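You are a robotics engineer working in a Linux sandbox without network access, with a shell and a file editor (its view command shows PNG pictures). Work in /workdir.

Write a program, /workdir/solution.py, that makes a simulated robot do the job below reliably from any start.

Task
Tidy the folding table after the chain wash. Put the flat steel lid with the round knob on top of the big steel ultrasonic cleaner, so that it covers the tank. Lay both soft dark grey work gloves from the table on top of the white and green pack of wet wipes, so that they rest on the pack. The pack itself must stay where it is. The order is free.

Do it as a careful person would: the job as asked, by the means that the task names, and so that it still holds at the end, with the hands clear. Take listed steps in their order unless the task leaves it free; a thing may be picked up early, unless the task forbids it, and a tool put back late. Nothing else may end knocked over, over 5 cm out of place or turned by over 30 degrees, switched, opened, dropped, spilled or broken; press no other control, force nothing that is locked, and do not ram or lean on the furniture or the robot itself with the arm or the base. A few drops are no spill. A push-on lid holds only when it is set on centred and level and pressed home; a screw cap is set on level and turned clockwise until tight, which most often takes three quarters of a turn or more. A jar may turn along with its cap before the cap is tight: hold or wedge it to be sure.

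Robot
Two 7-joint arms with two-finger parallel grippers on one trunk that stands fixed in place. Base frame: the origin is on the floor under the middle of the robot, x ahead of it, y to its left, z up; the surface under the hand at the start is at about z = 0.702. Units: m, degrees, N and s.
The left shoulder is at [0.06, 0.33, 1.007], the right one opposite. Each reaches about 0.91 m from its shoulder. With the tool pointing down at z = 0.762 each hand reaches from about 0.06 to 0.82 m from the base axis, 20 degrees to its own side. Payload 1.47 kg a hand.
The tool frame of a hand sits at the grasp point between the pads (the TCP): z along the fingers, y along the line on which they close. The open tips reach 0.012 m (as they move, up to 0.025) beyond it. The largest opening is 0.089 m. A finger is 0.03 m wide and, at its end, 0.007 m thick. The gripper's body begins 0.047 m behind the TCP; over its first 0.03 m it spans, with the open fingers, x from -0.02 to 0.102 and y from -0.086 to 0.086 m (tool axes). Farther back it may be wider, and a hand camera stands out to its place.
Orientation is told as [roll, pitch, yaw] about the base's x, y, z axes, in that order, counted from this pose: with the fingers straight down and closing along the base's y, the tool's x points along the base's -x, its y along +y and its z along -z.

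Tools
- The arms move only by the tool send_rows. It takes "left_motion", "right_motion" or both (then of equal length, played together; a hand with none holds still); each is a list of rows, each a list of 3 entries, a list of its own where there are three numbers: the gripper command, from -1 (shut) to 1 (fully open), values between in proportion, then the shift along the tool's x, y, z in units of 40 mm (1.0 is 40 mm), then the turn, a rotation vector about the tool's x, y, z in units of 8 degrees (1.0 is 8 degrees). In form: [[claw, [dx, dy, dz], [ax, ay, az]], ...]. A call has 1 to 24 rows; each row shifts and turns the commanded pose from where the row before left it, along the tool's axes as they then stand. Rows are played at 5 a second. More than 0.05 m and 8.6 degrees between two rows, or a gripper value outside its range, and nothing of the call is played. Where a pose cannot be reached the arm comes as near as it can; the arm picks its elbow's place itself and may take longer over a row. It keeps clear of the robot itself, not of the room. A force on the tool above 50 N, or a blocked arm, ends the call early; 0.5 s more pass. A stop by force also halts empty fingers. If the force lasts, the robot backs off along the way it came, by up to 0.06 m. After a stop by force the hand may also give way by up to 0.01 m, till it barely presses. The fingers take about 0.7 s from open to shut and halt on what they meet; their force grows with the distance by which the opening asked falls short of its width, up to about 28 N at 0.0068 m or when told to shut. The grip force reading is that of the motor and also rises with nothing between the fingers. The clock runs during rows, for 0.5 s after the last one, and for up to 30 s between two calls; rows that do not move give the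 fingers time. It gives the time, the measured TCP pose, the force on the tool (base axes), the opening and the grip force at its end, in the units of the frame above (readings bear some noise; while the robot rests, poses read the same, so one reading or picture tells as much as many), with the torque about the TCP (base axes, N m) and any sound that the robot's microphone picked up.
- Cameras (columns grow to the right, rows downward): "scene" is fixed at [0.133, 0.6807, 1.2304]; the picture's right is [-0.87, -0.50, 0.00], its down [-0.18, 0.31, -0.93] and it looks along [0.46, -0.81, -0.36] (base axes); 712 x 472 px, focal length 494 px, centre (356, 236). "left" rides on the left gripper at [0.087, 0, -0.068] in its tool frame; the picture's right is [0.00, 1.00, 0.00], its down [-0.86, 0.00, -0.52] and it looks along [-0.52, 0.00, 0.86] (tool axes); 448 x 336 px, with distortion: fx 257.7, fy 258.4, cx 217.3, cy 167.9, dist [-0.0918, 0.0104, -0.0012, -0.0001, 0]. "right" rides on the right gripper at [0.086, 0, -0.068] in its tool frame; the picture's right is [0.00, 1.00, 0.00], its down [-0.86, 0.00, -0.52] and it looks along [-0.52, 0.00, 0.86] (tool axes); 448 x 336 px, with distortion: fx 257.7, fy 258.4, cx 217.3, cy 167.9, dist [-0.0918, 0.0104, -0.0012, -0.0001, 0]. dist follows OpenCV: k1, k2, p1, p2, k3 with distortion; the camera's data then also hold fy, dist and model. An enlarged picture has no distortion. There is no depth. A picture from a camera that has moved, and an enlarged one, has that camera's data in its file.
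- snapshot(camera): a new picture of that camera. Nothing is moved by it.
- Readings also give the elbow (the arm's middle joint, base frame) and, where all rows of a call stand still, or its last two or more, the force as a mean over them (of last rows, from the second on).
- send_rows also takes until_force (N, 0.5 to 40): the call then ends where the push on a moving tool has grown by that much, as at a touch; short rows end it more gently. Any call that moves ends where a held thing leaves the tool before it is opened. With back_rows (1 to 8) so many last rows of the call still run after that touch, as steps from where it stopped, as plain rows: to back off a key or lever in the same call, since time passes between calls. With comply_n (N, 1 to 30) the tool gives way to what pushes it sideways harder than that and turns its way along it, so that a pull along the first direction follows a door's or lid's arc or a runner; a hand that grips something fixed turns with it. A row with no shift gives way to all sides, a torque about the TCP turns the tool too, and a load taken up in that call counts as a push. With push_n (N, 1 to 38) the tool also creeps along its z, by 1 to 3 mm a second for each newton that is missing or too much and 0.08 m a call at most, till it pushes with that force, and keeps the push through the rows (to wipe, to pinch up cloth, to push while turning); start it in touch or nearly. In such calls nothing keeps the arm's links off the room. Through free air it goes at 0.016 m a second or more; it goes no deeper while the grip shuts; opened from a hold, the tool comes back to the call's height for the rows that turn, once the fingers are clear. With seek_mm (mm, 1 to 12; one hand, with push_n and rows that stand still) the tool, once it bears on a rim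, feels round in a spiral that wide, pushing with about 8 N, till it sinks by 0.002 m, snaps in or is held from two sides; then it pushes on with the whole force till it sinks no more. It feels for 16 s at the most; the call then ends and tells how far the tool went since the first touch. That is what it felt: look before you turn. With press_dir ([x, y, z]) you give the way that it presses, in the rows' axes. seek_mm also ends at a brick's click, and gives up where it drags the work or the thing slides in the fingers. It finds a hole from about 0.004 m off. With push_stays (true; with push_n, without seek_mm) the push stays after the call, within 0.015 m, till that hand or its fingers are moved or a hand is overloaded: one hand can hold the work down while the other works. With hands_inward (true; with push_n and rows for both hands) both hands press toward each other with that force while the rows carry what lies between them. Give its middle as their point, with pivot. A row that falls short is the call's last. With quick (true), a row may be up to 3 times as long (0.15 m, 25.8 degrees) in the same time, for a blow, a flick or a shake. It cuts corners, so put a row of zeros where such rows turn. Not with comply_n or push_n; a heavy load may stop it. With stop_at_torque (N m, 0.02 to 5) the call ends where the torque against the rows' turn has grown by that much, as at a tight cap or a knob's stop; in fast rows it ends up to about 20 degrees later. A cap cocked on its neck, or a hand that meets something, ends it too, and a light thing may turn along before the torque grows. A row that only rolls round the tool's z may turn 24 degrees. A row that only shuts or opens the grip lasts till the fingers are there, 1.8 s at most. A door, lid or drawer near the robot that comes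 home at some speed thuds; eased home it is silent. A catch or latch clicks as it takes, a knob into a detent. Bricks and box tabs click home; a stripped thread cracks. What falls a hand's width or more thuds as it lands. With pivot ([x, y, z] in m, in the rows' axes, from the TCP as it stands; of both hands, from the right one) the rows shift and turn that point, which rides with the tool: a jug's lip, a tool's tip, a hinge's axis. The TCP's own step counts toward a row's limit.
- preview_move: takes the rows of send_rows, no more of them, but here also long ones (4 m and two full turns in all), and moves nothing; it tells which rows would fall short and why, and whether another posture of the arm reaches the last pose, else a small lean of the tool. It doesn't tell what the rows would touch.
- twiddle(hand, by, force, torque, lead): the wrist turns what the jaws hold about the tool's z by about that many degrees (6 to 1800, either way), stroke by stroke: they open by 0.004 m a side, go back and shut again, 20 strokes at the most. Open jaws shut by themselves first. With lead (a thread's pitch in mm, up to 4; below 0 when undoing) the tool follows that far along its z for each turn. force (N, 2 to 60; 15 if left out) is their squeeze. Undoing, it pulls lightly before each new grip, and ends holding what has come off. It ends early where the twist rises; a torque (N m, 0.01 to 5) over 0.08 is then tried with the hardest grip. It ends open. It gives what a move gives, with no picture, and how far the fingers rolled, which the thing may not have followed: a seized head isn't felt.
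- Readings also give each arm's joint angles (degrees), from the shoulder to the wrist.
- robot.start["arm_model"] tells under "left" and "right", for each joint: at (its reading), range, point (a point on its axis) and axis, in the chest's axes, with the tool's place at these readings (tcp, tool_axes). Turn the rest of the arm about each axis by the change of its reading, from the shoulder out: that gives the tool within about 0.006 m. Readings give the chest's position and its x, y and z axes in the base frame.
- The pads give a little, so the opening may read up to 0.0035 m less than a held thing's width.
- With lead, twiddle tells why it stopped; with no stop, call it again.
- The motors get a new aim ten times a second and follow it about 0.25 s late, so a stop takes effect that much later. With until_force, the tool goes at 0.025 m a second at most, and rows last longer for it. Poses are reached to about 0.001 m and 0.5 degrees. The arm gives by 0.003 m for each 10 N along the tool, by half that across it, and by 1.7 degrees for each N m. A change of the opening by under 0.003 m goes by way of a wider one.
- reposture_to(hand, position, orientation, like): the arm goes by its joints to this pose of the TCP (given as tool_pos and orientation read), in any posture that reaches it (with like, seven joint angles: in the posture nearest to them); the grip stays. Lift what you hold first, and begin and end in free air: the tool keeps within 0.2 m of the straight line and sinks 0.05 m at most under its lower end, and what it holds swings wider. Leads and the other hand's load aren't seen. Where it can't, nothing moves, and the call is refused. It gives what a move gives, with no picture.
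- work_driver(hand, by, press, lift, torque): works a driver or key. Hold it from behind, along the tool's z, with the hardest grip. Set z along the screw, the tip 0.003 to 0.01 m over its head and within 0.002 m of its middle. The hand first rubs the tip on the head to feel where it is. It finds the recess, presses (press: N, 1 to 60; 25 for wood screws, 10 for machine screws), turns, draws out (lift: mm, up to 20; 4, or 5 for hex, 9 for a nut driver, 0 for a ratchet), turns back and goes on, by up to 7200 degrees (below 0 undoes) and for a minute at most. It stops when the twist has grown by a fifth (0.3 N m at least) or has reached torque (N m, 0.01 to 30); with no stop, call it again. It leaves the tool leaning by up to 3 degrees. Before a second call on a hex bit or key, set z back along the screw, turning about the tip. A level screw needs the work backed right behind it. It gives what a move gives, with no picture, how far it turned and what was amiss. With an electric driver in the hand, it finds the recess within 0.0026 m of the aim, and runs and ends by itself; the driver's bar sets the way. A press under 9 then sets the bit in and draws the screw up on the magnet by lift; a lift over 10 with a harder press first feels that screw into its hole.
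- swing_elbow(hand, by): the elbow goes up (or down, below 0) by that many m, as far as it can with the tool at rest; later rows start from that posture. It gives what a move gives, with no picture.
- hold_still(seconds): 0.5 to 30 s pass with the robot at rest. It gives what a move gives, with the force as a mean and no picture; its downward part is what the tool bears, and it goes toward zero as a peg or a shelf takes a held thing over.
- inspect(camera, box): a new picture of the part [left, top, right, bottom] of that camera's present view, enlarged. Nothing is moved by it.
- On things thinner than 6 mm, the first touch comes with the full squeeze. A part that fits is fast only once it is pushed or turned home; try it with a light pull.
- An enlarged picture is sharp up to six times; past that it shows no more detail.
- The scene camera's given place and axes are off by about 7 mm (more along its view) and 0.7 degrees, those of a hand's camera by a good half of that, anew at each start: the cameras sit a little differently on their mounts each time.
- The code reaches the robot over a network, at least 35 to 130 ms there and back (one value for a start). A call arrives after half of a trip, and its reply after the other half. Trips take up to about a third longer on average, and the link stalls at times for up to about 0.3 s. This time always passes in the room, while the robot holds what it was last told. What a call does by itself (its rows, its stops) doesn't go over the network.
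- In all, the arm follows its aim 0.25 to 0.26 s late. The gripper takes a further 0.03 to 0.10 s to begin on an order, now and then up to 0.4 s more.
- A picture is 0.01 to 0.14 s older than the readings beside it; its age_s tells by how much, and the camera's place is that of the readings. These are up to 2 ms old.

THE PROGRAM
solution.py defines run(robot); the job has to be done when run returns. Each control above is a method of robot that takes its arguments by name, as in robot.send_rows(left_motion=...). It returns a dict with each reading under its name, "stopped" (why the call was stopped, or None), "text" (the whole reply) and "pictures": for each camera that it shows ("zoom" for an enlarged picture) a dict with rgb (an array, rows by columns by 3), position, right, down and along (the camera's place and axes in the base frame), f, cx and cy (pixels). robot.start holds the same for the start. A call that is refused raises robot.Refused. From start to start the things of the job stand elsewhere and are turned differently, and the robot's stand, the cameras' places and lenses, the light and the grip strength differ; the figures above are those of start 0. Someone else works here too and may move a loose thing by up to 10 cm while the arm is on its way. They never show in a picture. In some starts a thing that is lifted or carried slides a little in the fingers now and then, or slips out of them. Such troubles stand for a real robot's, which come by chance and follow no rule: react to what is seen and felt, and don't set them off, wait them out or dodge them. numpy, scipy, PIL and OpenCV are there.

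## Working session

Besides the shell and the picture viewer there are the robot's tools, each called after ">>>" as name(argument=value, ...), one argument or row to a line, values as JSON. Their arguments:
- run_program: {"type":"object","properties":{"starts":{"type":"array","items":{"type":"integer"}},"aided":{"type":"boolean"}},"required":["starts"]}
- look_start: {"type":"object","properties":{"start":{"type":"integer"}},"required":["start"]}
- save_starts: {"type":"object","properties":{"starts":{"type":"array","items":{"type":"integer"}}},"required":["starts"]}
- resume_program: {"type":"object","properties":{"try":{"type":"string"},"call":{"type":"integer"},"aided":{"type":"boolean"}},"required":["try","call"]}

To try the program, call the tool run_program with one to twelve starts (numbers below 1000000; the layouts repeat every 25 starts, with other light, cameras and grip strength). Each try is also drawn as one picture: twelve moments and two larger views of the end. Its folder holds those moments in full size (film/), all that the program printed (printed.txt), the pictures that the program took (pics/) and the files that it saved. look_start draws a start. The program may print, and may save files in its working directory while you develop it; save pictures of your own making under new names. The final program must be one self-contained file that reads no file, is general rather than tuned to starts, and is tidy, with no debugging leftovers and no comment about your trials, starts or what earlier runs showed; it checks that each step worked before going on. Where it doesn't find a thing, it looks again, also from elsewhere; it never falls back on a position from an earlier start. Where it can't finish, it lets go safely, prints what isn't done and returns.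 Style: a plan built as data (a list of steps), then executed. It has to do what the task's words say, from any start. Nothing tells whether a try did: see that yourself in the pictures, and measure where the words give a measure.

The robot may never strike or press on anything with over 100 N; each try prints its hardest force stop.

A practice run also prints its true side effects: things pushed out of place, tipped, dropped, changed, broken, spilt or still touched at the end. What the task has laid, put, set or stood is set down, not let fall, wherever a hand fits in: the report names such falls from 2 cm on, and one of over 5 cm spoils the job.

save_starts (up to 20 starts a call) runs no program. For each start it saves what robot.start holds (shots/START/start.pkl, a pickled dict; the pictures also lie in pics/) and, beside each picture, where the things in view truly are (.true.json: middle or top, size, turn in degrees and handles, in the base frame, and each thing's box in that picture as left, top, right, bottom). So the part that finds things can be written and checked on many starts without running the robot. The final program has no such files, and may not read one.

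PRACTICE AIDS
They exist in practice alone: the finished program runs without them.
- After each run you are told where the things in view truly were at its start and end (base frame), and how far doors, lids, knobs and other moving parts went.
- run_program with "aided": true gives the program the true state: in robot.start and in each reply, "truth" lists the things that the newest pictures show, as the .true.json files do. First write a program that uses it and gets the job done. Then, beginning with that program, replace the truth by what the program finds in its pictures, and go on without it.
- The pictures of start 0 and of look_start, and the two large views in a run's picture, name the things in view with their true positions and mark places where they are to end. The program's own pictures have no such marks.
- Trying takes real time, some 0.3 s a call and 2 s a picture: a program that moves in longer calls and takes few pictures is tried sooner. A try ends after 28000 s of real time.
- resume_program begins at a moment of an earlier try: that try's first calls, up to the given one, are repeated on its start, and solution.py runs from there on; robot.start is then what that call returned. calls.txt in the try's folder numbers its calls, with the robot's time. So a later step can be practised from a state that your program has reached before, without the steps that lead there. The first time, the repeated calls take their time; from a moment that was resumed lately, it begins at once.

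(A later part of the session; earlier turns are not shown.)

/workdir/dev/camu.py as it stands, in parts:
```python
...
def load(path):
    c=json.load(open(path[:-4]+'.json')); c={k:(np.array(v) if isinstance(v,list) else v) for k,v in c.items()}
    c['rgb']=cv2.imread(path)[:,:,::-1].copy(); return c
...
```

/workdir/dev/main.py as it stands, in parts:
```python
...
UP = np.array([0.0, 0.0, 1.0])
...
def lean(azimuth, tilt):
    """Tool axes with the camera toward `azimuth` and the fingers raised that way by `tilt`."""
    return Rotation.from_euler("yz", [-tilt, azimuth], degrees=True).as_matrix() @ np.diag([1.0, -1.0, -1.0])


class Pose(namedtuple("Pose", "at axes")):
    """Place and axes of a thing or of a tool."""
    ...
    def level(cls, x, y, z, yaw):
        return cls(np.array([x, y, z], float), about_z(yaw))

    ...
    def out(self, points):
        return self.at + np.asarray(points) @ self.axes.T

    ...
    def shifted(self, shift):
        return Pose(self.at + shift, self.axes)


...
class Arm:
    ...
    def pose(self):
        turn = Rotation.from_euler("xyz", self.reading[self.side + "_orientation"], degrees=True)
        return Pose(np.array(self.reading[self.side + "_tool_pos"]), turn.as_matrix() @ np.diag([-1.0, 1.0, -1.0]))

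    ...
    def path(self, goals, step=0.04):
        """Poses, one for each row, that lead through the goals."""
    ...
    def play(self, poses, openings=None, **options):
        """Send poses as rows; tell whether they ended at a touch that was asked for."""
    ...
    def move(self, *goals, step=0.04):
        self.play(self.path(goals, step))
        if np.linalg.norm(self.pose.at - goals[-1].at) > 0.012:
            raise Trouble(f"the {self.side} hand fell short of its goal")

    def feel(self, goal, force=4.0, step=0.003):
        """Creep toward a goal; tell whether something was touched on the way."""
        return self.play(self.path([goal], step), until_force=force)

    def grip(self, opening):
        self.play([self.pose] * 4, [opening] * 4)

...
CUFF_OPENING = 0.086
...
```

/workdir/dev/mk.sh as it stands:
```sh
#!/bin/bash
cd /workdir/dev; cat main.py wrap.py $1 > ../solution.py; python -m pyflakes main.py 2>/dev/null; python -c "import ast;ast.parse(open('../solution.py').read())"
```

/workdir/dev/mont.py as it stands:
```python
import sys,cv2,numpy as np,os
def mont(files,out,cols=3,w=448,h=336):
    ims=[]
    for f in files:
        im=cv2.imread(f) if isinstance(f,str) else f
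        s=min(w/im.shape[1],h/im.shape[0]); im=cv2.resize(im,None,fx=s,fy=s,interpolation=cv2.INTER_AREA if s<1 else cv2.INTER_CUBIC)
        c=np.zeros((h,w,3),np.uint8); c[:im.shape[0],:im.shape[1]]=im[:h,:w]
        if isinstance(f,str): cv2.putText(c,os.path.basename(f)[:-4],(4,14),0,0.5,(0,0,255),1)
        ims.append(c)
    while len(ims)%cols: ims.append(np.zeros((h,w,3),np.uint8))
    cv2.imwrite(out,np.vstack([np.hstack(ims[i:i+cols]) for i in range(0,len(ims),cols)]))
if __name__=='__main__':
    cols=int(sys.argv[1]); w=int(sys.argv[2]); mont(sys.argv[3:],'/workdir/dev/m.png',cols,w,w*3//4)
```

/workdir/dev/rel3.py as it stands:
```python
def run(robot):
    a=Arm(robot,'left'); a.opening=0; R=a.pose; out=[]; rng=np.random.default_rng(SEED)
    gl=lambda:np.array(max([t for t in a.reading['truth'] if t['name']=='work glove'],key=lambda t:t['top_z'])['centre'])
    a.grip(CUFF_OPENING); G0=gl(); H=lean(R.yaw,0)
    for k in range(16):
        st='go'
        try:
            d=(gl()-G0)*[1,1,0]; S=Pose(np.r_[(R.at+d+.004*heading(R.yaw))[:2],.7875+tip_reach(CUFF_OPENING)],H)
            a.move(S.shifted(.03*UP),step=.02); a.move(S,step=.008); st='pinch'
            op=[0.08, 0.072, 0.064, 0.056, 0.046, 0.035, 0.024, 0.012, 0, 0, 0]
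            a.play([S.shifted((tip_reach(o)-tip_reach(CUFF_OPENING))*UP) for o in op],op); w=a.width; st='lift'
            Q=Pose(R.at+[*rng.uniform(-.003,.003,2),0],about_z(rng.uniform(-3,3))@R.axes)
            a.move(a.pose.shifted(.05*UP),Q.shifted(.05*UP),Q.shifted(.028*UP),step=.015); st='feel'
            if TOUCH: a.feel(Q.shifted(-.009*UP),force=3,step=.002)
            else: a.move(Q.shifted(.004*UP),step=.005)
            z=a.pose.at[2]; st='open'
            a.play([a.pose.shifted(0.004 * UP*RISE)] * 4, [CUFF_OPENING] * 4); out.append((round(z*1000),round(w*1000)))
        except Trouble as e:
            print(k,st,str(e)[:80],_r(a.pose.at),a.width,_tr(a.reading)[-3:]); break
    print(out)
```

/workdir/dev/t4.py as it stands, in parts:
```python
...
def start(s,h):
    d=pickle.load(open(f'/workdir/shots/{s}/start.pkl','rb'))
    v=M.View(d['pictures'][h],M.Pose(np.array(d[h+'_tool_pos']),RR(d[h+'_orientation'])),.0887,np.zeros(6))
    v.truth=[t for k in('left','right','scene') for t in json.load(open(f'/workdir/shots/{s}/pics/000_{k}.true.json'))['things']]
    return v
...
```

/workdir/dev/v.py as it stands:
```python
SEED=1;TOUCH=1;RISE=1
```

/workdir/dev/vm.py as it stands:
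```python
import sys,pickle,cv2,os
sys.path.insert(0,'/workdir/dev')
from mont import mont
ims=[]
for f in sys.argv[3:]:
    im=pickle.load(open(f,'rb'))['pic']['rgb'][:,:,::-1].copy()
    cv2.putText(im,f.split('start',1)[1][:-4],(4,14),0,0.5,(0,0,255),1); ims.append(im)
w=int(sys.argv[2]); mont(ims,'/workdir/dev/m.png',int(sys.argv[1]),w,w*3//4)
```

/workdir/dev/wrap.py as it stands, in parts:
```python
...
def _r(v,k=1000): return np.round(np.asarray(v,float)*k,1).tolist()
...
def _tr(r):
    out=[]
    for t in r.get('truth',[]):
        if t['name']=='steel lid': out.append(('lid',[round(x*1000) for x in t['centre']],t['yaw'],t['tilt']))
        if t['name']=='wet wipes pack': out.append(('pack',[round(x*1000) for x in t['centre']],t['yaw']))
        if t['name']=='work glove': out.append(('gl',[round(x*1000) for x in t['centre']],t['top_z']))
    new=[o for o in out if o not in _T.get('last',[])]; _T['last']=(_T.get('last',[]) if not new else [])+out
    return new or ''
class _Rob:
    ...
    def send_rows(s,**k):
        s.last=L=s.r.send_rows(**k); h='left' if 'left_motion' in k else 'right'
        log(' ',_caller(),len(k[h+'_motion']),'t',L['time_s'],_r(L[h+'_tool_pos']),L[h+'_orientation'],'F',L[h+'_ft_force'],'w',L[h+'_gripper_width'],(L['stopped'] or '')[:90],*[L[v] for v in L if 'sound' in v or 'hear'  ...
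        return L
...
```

```bash
cd /workdir/dev && sed -i "s/    a=Arm(robot,'left'); a.opening=0; R=a.pose/    robot=_Rob(robot); Job(robot); a=Arm(robot,'left'); a.opening=0; R=a.pose/; s/w=a.width; st='lift'/w=a.width; st='lift'; k>=9 and a.look()/; s/; out.append((round(z\*1000),round(w\*1000)))/; out.append((round(z*1000),round(w*1000))); k>=9 and a.look()/" rel3.py && ./mk.sh "v.py rel3.py"; grep -n "50 N" -B3 ../runs/009_start3/printed.txt | cut -c1-250
```

```text
73-left 92.4 [0.2651, -0.0166, 0.8885] [-0.4, 15.0, 172.4] F [0.8, -0.3, -0.5] T [0.01, -0.02, 0.03] w 0.0 22.5 q [7.3, -20.5, 57.3, 145.9, 7.2, 37.6, 51.1] None []
74-# gloveabove 92.4 [('steel', [0.717, -0.061, 0.969], 2.0, 0), ('work ', [0.321, -0.1, 0.798], None, None), ('wet w', [0.343, -0.062, 0.744], -7.0, 0), ('work ', [0.507, 0.214, 0.71], None, None)]
75-left 93.7 [0.2656, -0.0164, 0.8367] [0.0, 14.7, 173.2] F [0.1, 0.6, -0.5] T [0.01, -0.02, 0.02] w 0.0 22.1 q [-5.3, -11.3, 70.0, 148.8, -4.1, 27.3, 61.8] None []
76:left 95.6 [0.2665, -0.0155, 0.8136] [-0.1, 14.6, 173.1] F [-0.9, 0.0, -0.1] T [0.01, -0.04, 0.0] w 0.0 0.1 q [-24.8, -6.4, 88.1, 149.3, -14.7, 23.6, 70.0] stopped in row 7 (left hand): the force on the tool passed its limit at 50 N (the readings a
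```

>>> resume_program(
  try="014_start7",
  call=51,
  aided=true,
)

```text
start 7: the program ran to its end; ended at 150 s after 23 calls; force stops 0; side effects: glove is still touched; picture: runs/019_start7/film.png
truly, at the start (base frame, m): steel lid middle [0.608, -0.35, 0.716], turned -90.0 degrees; cleaner rim top [0.718, -0.061, 0.964], turned -88.0 degrees; work glove middle [0.506, 0.204, 0.726]; wet wipes pack middle [0.342, 0.034, 0.744], turned -101.0 degrees; work glove middle [0.501, 0.212, 0.71]; wipes flap middle [0.351, 0.024, 0.791], turned to -0.0 degrees (shut 0.0, open 150.0); wire dipping basket middle [0.655, 0.209, 0.97], turned -90.0 degrees; dome lid middle [0.655, 0.209, 0.833], turned -90.0 degrees
truly, at the end (base frame, m): steel lid middle [0.608, -0.35, 0.716], turned -90.0 degrees; cleaner rim top [0.718, -0.061, 0.964], turned -88.0 degrees; work glove middle [0.37, 0.023, 0.828]; wet wipes pack middle [0.358, 0.032, 0.744], turned -96.0 degrees; work glove middle [0.512, 0.127, 0.71]; wipes flap middle [0.368, 0.023, 0.791], turned to -0.0 degrees (shut 0.0, open 150.0); length of bicycle chain middle [0.456, -0.2, 0.705], turned 0.0 degrees; two chain link middle [0.469, -0.2, 0.705], turned to -0.0 degrees (shut 0.0, open 80.0); three chain link middle [0.482, -0.2, 0.705], turned to -0.0 degrees (shut 0.0, open 80.0); four chain link middle [0.494, -0.2, 0.705], turned to -0.0 degrees (shut 0.0, open 80.0); five chain link middle [0.507, -0.2, 0.705], turned to -0.0 degrees (shut 0.0, open 80.0); six chain link middle [0.52, -0.2, 0.705], turned to -0.0 degrees (shut 0.0, open 80.0); twenty-four chain link middle [0.469, -0.247, 0.705], turned to -0.0 degrees (shut 0.0, open 80.0); seven chain link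 middle [0.533, -0.2, 0.705], turned to -0.0 degrees (shut 0.0, open 80.0); twenty-three chain link middle [0.482, -0.247, 0.705], turned to 0.0 degrees (shut 0.0, open 80.0); twenty-two chain link middle [0.494, -0.247, 0.705], turned to 0.0 degrees (shut 0.0, open 80.0)
truly, parts that move: wipes flap turns from 0 (shut) to 150 (open) degrees: -0 at the start, -0 to -0 on the way, -0 at the end; two chain link turns from 0 (shut) to 80 (open) degrees: -0 at the start, -0 to -0 on the way, -0 at the end; three chain link turns from 0 (shut) to 80 (open) degrees: -0 at the start, -0 to -0 on the way, -0 at the end; four chain link turns from 0 (shut) to 80 (open) degrees: -0 at the start, -0 to -0 on the way, -0 at the end; five chain link turns from 0 (shut) to 80 (open) degrees: -0 at the start, -0 to -0 on the way, -0 at the end; six chain link turns from 0 (shut) to 80 (open) degrees: -0 at the start, -0 to -0 on the way, -0 at the end; twenty-four chain link turns from 0 (shut) to 80 (open) degrees: -0 at the start, -0 to -0 on the way, -0 at the end; seven chain link turns from 0 (shut) to 80 (open) degrees: -0 at the start, -0 to -0 on the way, -0 at the end
3 lift the left hand fell short of its goal [359.1, -58.9, 831.2] 0.0041 
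[(814, 13), (814, 8), (824, 10)]
```

```bash
cd /workdir && cut -c1-200 runs/019_start7/log.txt | sed 's/stopped in row//; s/(left hand): the force on the tool changed by as much as was asked; the//' | tail -19; sed -n 62,80p runs/009_start3/printed.txt | cut -c1-200
```

```text
   9 t 108.4 [364.2, -62.8, 842.9] [-0.2, 15.0, -98.8] F [-0.1, -0.6, 0.3] w 0.0126  [('gl', [372, 9, 834], 0.867)]
   19 t 112.3 [362.3, -62.5, 814.3] [-0.3, 15.0, -99.4] F [-0.6, 1.0, 0.8] w 0.0126  17   [('gl', [371, 12, 813], 0
   4 t 113.8 [361.7, -62.1, 818.3] [0.2, 15.2, -99.3] F [-1.1, 0.0, 0.5] w 0.0868  [('gl', [374, 13, 800], 0.811)]
   3 t 115.0 [366.8, -62.2, 831.4] [0.0, 0.2, -97.0] F [-1.2, 0.4, -0.5] w 0.0868  
   4 t 116.4 [367.1, -62.7, 800.7] [-0.4, -0.4, -96.9] F [-0.4, -0.6, 1.1] w 0.0868  [('gl', [373, 12, 806], 0.824)]
   11 t 120.7 [365.5, -62.2, 811.1] [0.0, 0.1, -96.6] F [-1.0, 0.5, 2.0] w 0.0082  [('gl', [366, 16, 819], 0.851), ('pack', [343, 34, 744], -101.0)]
   9 t 123.2 [365.6, -66.2, 842.5] [0.0, 15.4, -97.5] F [-0.6, 0.3, -0.1] w 0.0082  [('gl', [381, 9, 849], 0.885)]
   19 t 127.1 [365.6, -66.3, 814.2] [0.0, 15.4, -97.5] F [-0.5, 0.4, 0.6] w 0.0082  17   [('gl', [379, 9, 832], 0.8
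   4 t 128.6 [365.6, -65.1, 817.8] [0.1, 15.1, -97.1] F [-1.0, -0.4, -0.3] w 0.0856  [('gl', [391, 11, 800], 0.821)]
   3 t 129.8 [383.4, -64.9, 830.6] [0.1, 0.3, -97.2] F [-0.7, 0.0, -0.4] w 0.0856  [('gl', [395, 11, 799], 0.821)]
   4 t 131.2 [383.0, -64.9, 801.3] [-0.3, -0.4, -96.7] F [-1.4, 0.1, 2.3] w 0.0865  [('gl', [392, 11, 804], 0.822)]
   11 t 134.9 [383.0, -66.8, 817.8] [-0.2, -0.4, -97.1] F [-4.1, -0.2, 12.9] w 0.0104  [('gl', [392, 9, 811], 0.84), ('pack', [347, 32, 744], -100.0)]
   9 t 137.4 [365.9, -63.8, 835.7] [0.2, 15.6, -96.3] F [-1.1, -0.4, 0.1] w 0.0087  [('gl', [387, 14, 837], 0.893)]
   16 t 139.8 [365.6, -64.5, 824.5] [0.2, 15.6, -96.3] F [0.5, 0.2, 3.1] w 0.0087  9  c [('gl', [386, 13, 831], 0.8
   4 t 141.2 [365.2, -64.2, 828.6] [0.3, 15.5, -96.4] F [-0.3, 0.5, -0.2] w 0.0869  [('gl', [389, 9, 800], 0.811)]
   3 t 142.5 [380.2, -67.0, 829.8] [-0.1, 0.1, -97.2] F [-1.0, -0.5, -0.4] w 0.0869  
   4 t 143.9 [382.7, -67.8, 805.0] [-0.5, -0.1, -96.5] F [-3.5, -0.8, 8.3] w 0.0882  [('gl', [387, 8, 806], 0.825)]
   11 t 147.6 [381.7, -68.6, 818.8] [0.6, -0.6, -97.3] F [-2.9, -0.5, 17.2] w 0.0063  [('gl', [398, 3, 815], 0.844), ('pack', [358, 32, 744], -96.0)]
   9 t 150.1 [359.1, -58.9, 831.2] [-0.3, 15.8, -96.6] F [0.0, 0.1, 0.6] w 0.0041  [('gl', [370, 23, 828], 0.879)]
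left 79.2 [0.5164, 0.1264, 0.9204] [-0.2, 15.1, -85.1] F [0.0, 0.6, -0.6] T [-0.03, 0.0, 0.0] w 0.0843 0.0 q [-94.9, -29.2, 114.6, 105.6, 13.8, 69.2, 110.2] None []
# glovenear 79.2 [('steel', [0.717, -0.061, 0.969], 2.0, 0), ('work ', [0.321, -0.1, 0.798], None, None), ('wet w', [0.343, -0.062, 0.744], -7.0, 0), ('work ', [0.507, 0.214, 0.71], None, None)]
left 80.6 [0.514, 0.1355, 0.8303] [0.1, 0.4, -84.3] F [0.1, -0.3, -0.9] T [0.0, -0.02, 0.0] w 0.0843 0.1 q [-103.2, -27.0, 123.4, 120.3, 30.0, 48.2, 97.8] None []
# glovehover 80.6 [('steel', [0.717, -0.061, 0.969], 2.0, 0), ('work ', [0.321, -0.1, 0.798], None, None), ('wet w', [0.343, -0.062, 0.744], -7.0, 0), ('work ', [0.507, 0.214, 0.71], None, None)]
left 81.7 [0.5137, 0.1349, 0.7645] [-0.1, -0.1, -84.9] F [-0.1, 0.0, -0.1] T [0.02, -0.03, 0.01] w 0.0843 0.0 q [-110.3, -34.4, 132.4, 120.9, 39.4, 41.4, 91.1] None []
left 83.4 [0.514, 0.1345, 0.746] [0.1, -0.1, -84.8] F [0.7, 0.0, -0.4] T [0.01, 0.0, -0.03] w 0.0843 0.1 q [-111.6, -37.0, 134.3, 120.5, 42.5, 39.8, 89.2] stopped in row 6 (left hand): the force on th
left 86.5 [0.5142, 0.1344, 0.7576] [0.1, -0.2, -84.9] F [-0.2, -0.5, 1.2] T [-0.02, 0.0, -0.01] w 0.0 22.3 q [-110.3, -35.7, 132.6, 120.6, 41.2, 41.0, 90.0] None []
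# gloveheld 86.5 [('steel', [0.717, -0.061, 0.969], 2.0, 0), ('work ', [0.321, -0.1, 0.798], None, None), ('wet w', [0.343, -0.062, 0.744], -7.0, 0), ('work ', [0.507, 0.214, 0.71], None, None)]
left 87.6 [0.5048, 0.1348, 0.7884] [0.1, -0.2, -84.9] F [0.2, -0.7, 0.5] T [0.02, 0.02, 0.0] w 0.0 22.6 q [-105.0, -31.1, 127.1, 123.0, 37.1, 43.2, 92.8] None []
left 89.0 [0.4545, 0.1366, 0.9021] [0.1, 14.8, -84.1] F [-0.5, 0.2, 0.7] T [-0.02, -0.04, 0.02] w 0.0 22.0 q [-75.5, -20.4, 102.1, 121.2, 8.3, 62.7, 117.5] None []
# glovelift 89.0 [('steel', [0.717, -0.061, 0.969], 2.0, 0), ('work ', [0.321, -0.1, 0.798], None, None), ('wet w', [0.343, -0.062, 0.744], -7.0, 0), ('work ', [0.507, 0.214, 0.71], None, None)]
left 92.4 [0.2651, -0.0166, 0.8885] [-0.4, 15.0, 172.4] F [0.8, -0.3, -0.5] T [0.01, -0.02, 0.03] w 0.0 22.5 q [7.3, -20.5, 57.3, 145.9, 7.2, 37.6, 51.1] None []
# gloveabove 92.4 [('steel', [0.717, -0.061, 0.969], 2.0, 0), ('work ', [0.321, -0.1, 0.798], None, None), ('wet w', [0.343, -0.062, 0.744], -7.0, 0), ('work ', [0.507, 0.214, 0.71], None, None)]
left 93.7 [0.2656, -0.0164, 0.8367] [0.0, 14.7, 173.2] F [0.1, 0.6, -0.5] T [0.01, -0.02, 0.02] w 0.0 22.1 q [-5.3, -11.3, 70.0, 148.8, -4.1, 27.3, 61.8] None []
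left 95.6 [0.2665, -0.0155, 0.8136] [-0.1, 14.6, 173.1] F [-0.9, 0.0, -0.1] T [0.01, -0.04, 0.0] w 0.0 0.1 q [-24.8, -6.4, 88.1, 149.3, -14.7, 23.6, 70.0] stopped in row 7 (left hand): the force on th
left 97.6 [0.2664, -0.0161, 0.8133] [-0.1, 14.6, 173.1] F [0.5, 0.0, 0.4] T [0.01, 0.01, 0.0] w 0.0705 0.1 q [-25.9, -6.4, 89.2, 149.2, -14.8, 23.6, 70.1] None []
left 99.0 [0.2637, -0.0169, 0.9199] [0.1, 14.7, 173.1] F [0.6, 0.2, 0.2] T [0.02, 0.02, -0.04] w 0.0705 0.1 q [11.5, -24.1, 51.9, 143.4, 9.7, 43.7, 48.8] None []
# glovelaid 99.0 [('steel', [0.717, -0.061, 0.969], 2.0, 0), ('work ', [0.321, -0.106, 0.798], None, None), ('wet w', [0.343, -0.062, 0.744], -7.0, 0), ('work ', [0.507, 0.214, 0.71], None, None)]
   G [0.321, -0.106, 0.798] [[0.433, -0.086, 0.804], [0.216, -0.074, 0.8], [0.219, -0.137, 0.798], [0.42, -0.146, 0.79]] 0.813
```

```bash
cd /workdir/dev && cat > rel2.py <<'E'

def run(robot):
    a=Arm(robot,'left'); a.opening=0; T=robot.start['truth']
    a.grip(CUFF_OPENING); a.move(a.pose.shifted(.09*UP),step=.015)
    pk=[t for t in a.reading['truth'] if t['name']=='wet wipes pack'][0]; P=Pose.level(*pk['centre'][:2],.827,pk['yaw']+180)
    rng=np.random.default_rng(2); out=[]
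    a.move(Pose(P.out([-.093,.038,.07]),lean(P.yaw,15)))
    for k in range(40):
        R=Pose(P.out([-.093+rng.uniform(-.008,.008),.038+rng.uniform(-.005,.005),0]),lean(P.yaw+rng.uniform(-6,6),15)); st='go'
        try:
            a.opening=0; a.play([R.shifted(-.004*UP)]*4 if k else a.path([R],.02)+[R]*5); st='feel'
            a.feel(R.shifted(-.022*UP),force=3,step=.002); z=a.pose.at[2]; st='open'
            a.play([a.pose.shifted(0.004 * UP)] * 3, [.02] * 3); out.append(round(z*1000))
        except Trouble as e:
            print(k,st,str(e)[:80],_r(a.pose.at),a.width,[t for t in _tr(a.reading) if t[0]=='pack'])
    print(out)
    a.opening=.05; a.move(a.pose.shifted(.1*UP)); a.feel(a.pose.shifted(-.002*UP))
    cmd=a.pose; E=[]
    for k in range(36):
        d=rng.normal(size=3); d*=(.004,.02,.04)[k%3]/np.linalg.norm(d); d-=0.15*(cmd.at-P.at-[0,0,.12])*(k%3==2)
        r=robot.send_rows(left_motion=[[0.1,(d@cmd.axes/.04/2).tolist(),[0,0,0]]]*2); a.reading=r; cmd=cmd.shifted(d); E.append(a.pose.at-cmd.at)
    E=np.array(E)*1000; print('mean',E.mean(0).round(2),'sd',E.std(0).round(2),'diff sd',np.diff(E,axis=0).std(0).round(2))
E
./mk.sh rel2.py
```

```text
(no output)
```

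>>> resume_program(
  try="014_start7",
  call=51,
  aided=true,
)

```text
start 7: the program ran to its end; ended at 330 s after 159 calls; force stops 0; side effects: none; picture: runs/020_start7/film.png
truly, at the start (base frame, m): steel lid middle [0.608, -0.35, 0.716], turned -90.0 degrees; cleaner rim top [0.718, -0.061, 0.964], turned -88.0 degrees; work glove middle [0.506, 0.204, 0.726]; wet wipes pack middle [0.342, 0.034, 0.744], turned -101.0 degrees; work glove middle [0.501, 0.212, 0.71]; wipes flap middle [0.351, 0.024, 0.791], turned to -0.0 degrees (shut 0.0, open 150.0); wire dipping basket middle [0.655, 0.209, 0.97], turned -90.0 degrees; dome lid middle [0.655, 0.209, 0.833], turned -90.0 degrees
truly, at the end (base frame, m): steel lid middle [0.608, -0.35, 0.716], turned -90.0 degrees; cleaner rim top [0.718, -0.061, 0.964], turned -88.0 degrees; work glove middle [0.371, 0.014, 0.8]; wet wipes pack middle [0.342, 0.034, 0.744], turned -101.0 degrees; work glove middle [0.512, 0.127, 0.71]; wipes flap middle [0.351, 0.024, 0.791], turned to -0.0 degrees (shut 0.0, open 150.0); length of bicycle chain middle [0.456, -0.2, 0.705], turned 0.0 degrees; two chain link middle [0.469, -0.2, 0.705], turned to -0.0 degrees (shut 0.0, open 80.0); three chain link middle [0.482, -0.2, 0.705], turned to -0.0 degrees (shut 0.0, open 80.0); four chain link middle [0.494, -0.2, 0.705], turned to -0.0 degrees (shut 0.0, open 80.0); five chain link middle [0.507, -0.2, 0.705], turned to -0.0 degrees (shut 0.0, open 80.0); six chain link middle [0.52, -0.2, 0.705], turned to -0.0 degrees (shut 0.0, open 80.0); twenty-four chain link middle [0.469, -0.247, 0.705], turned to -0.0 degrees (shut 0.0, open 80.0); seven chain link middle [0.533, -0.2,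 0.705], turned to -0.0 degrees (shut 0.0, open 80.0); twenty-three chain link middle [0.482, -0.247, 0.705], turned to 0.0 degrees (shut 0.0, open 80.0); eight chain link middle [0.545, -0.2, 0.705], turned to -0.0 degrees (shut 0.0, open 80.0)
truly, parts that move: wipes flap turns from 0 (shut) to 150 (open) degrees: -0 at the start, -0 to -0 on the way, -0 at the end; two chain link turns from 0 (shut) to 80 (open) degrees: -0 at the start, -0 to -0 on the way, -0 at the end; three chain link turns from 0 (shut) to 80 (open) degrees: -0 at the start, -0 to -0 on the way, -0 at the end; four chain link turns from 0 (shut) to 80 (open) degrees: -0 at the start, -0 to -0 on the way, -0 at the end; five chain link turns from 0 (shut) to 80 (open) degrees: -0 at the start, -0 to -0 on the way, -0 at the end; six chain link turns from 0 (shut) to 80 (open) degrees: -0 at the start, -0 to -0 on the way, -0 at the end; twenty-four chain link turns from 0 (shut) to 80 (open) degrees: -0 at the start, -0 to -0 on the way, -0 at the end; seven chain link turns from 0 (shut) to 80 (open) degrees: -0 at the start, -0 to -0 on the way, -0 at the end
27 go a move was refused: row 1 steps farther than a row can; nothing moved [288.1, -47.7, 817.1] 0.0201 [('pack', [342, 34, 744], -101.0)]
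[813, 813, 813, 813, 813, 813, 813, 813, 813, 813, 814, 814, 813, 814, 813, 813, 813, 813, 813, 813, 813, 814, 814, 813, 813, 813, 813, 813, 814, 813, 813, 814, 813, 813, 813, 813, 813, 813, 813]
mean [ 0.56 -0.2   1.21] sd [0.58 0.77 0.59] diff sd [0.65 0.68 0.75]
```

```bash
cd /workdir && python dev/vm.py 4 448 $(ls $PWD/runs/014_start22/v*grasp_glove.pkl | head -4) && python - <<'E'
import pickle,glob
for D in ('014_start22','014_start7','013_start0','013_start2'):
    print(D,[ (f.split('/')[-1][1:3],round(d['read'][d['cam']+'_elbow'][2],2)) for f in sorted(glob.glob(f'/workdir/runs/{D}/v*.pkl'))[::3] for d in [pickle.load(open(f,'rb'))]])
E
```

```text
014_start22 [('01', 1.28), ('04', 1.3), ('07', 1.26), ('10', 1.3), ('13', 1.31), ('16', 1.25), ('19', 1.27), ('22', 1.29), ('25', 1.21), ('28', 1.29), ('31', 1.22), ('34', 1.14), ('37', 1.2), ('40', 1.16), ('43', 1.04), ('46', 1.15), ('49', 1.09), ('52', 1.01), ('55', 1.14), ('58', 1.09), ('61', 1.01), ('64', 1.11), ('67', 1.09), ('70', 1.14), ('73', 1.0), ('76', 1.16), ('79', 1.13), ('82', 1.0), ('85', 1.16), ('88', 1.1), ('91', 1.01)]
014_start7 [('01', 1.3), ('04', 1.27), ('07', 1.29), ('10', 1.26), ('13', 1.22), ('16', 1.23), ('19', 1.29), ('22', 1.24), ('25', 1.25), ('28', 1.09), ('31', 0.99), ('34', 1.17), ('37', 1.17), ('40', 1.17), ('43', 1.17), ('46', 1.17), ('49', 1.17), ('52', 1.12), ('55', 1.18), ('58', 1.18)]
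013_start0 [('01', 1.28), ('04', 1.28), ('07', 1.3), ('10', 1.3), ('13', 1.18), ('16', 1.18), ('19', 1.27), ('22', 1.3), ('25', 1.29), ('28', 1.23), ('31', 1.3), ('34', 1.23), ('37', 1.3), ('40', 1.24), ('43', 1.3), ('46', 1.23), ('49', 1.3), ('52', 1.24), ('55', 1.28), ('58', 1.25), ('61', 1.21), ('64', 1.19), ('67', 1.3), ('70', 1.26)]
013_start2 [('01', 1.3), ('04', 1.29), ('07', 1.3), ('10', 1.26), ('13', 1.28), ('16', 1.18), ('19', 1.27), ('22', 1.3), ('25', 1.28), ('28', 1.3), ('31', 1.26), ('34', 1.3), ('37', 1.29), ('40', 1.3), ('43', 1.29), ('46', 1.27), ('49', 1.27), ('52', 1.11), ('55', 1.23), ('58', 1.3), ('61', 1.24), ('64', 1.2), ('67', 1.22), ('70', 1.21), ('73', 1.04)]
```

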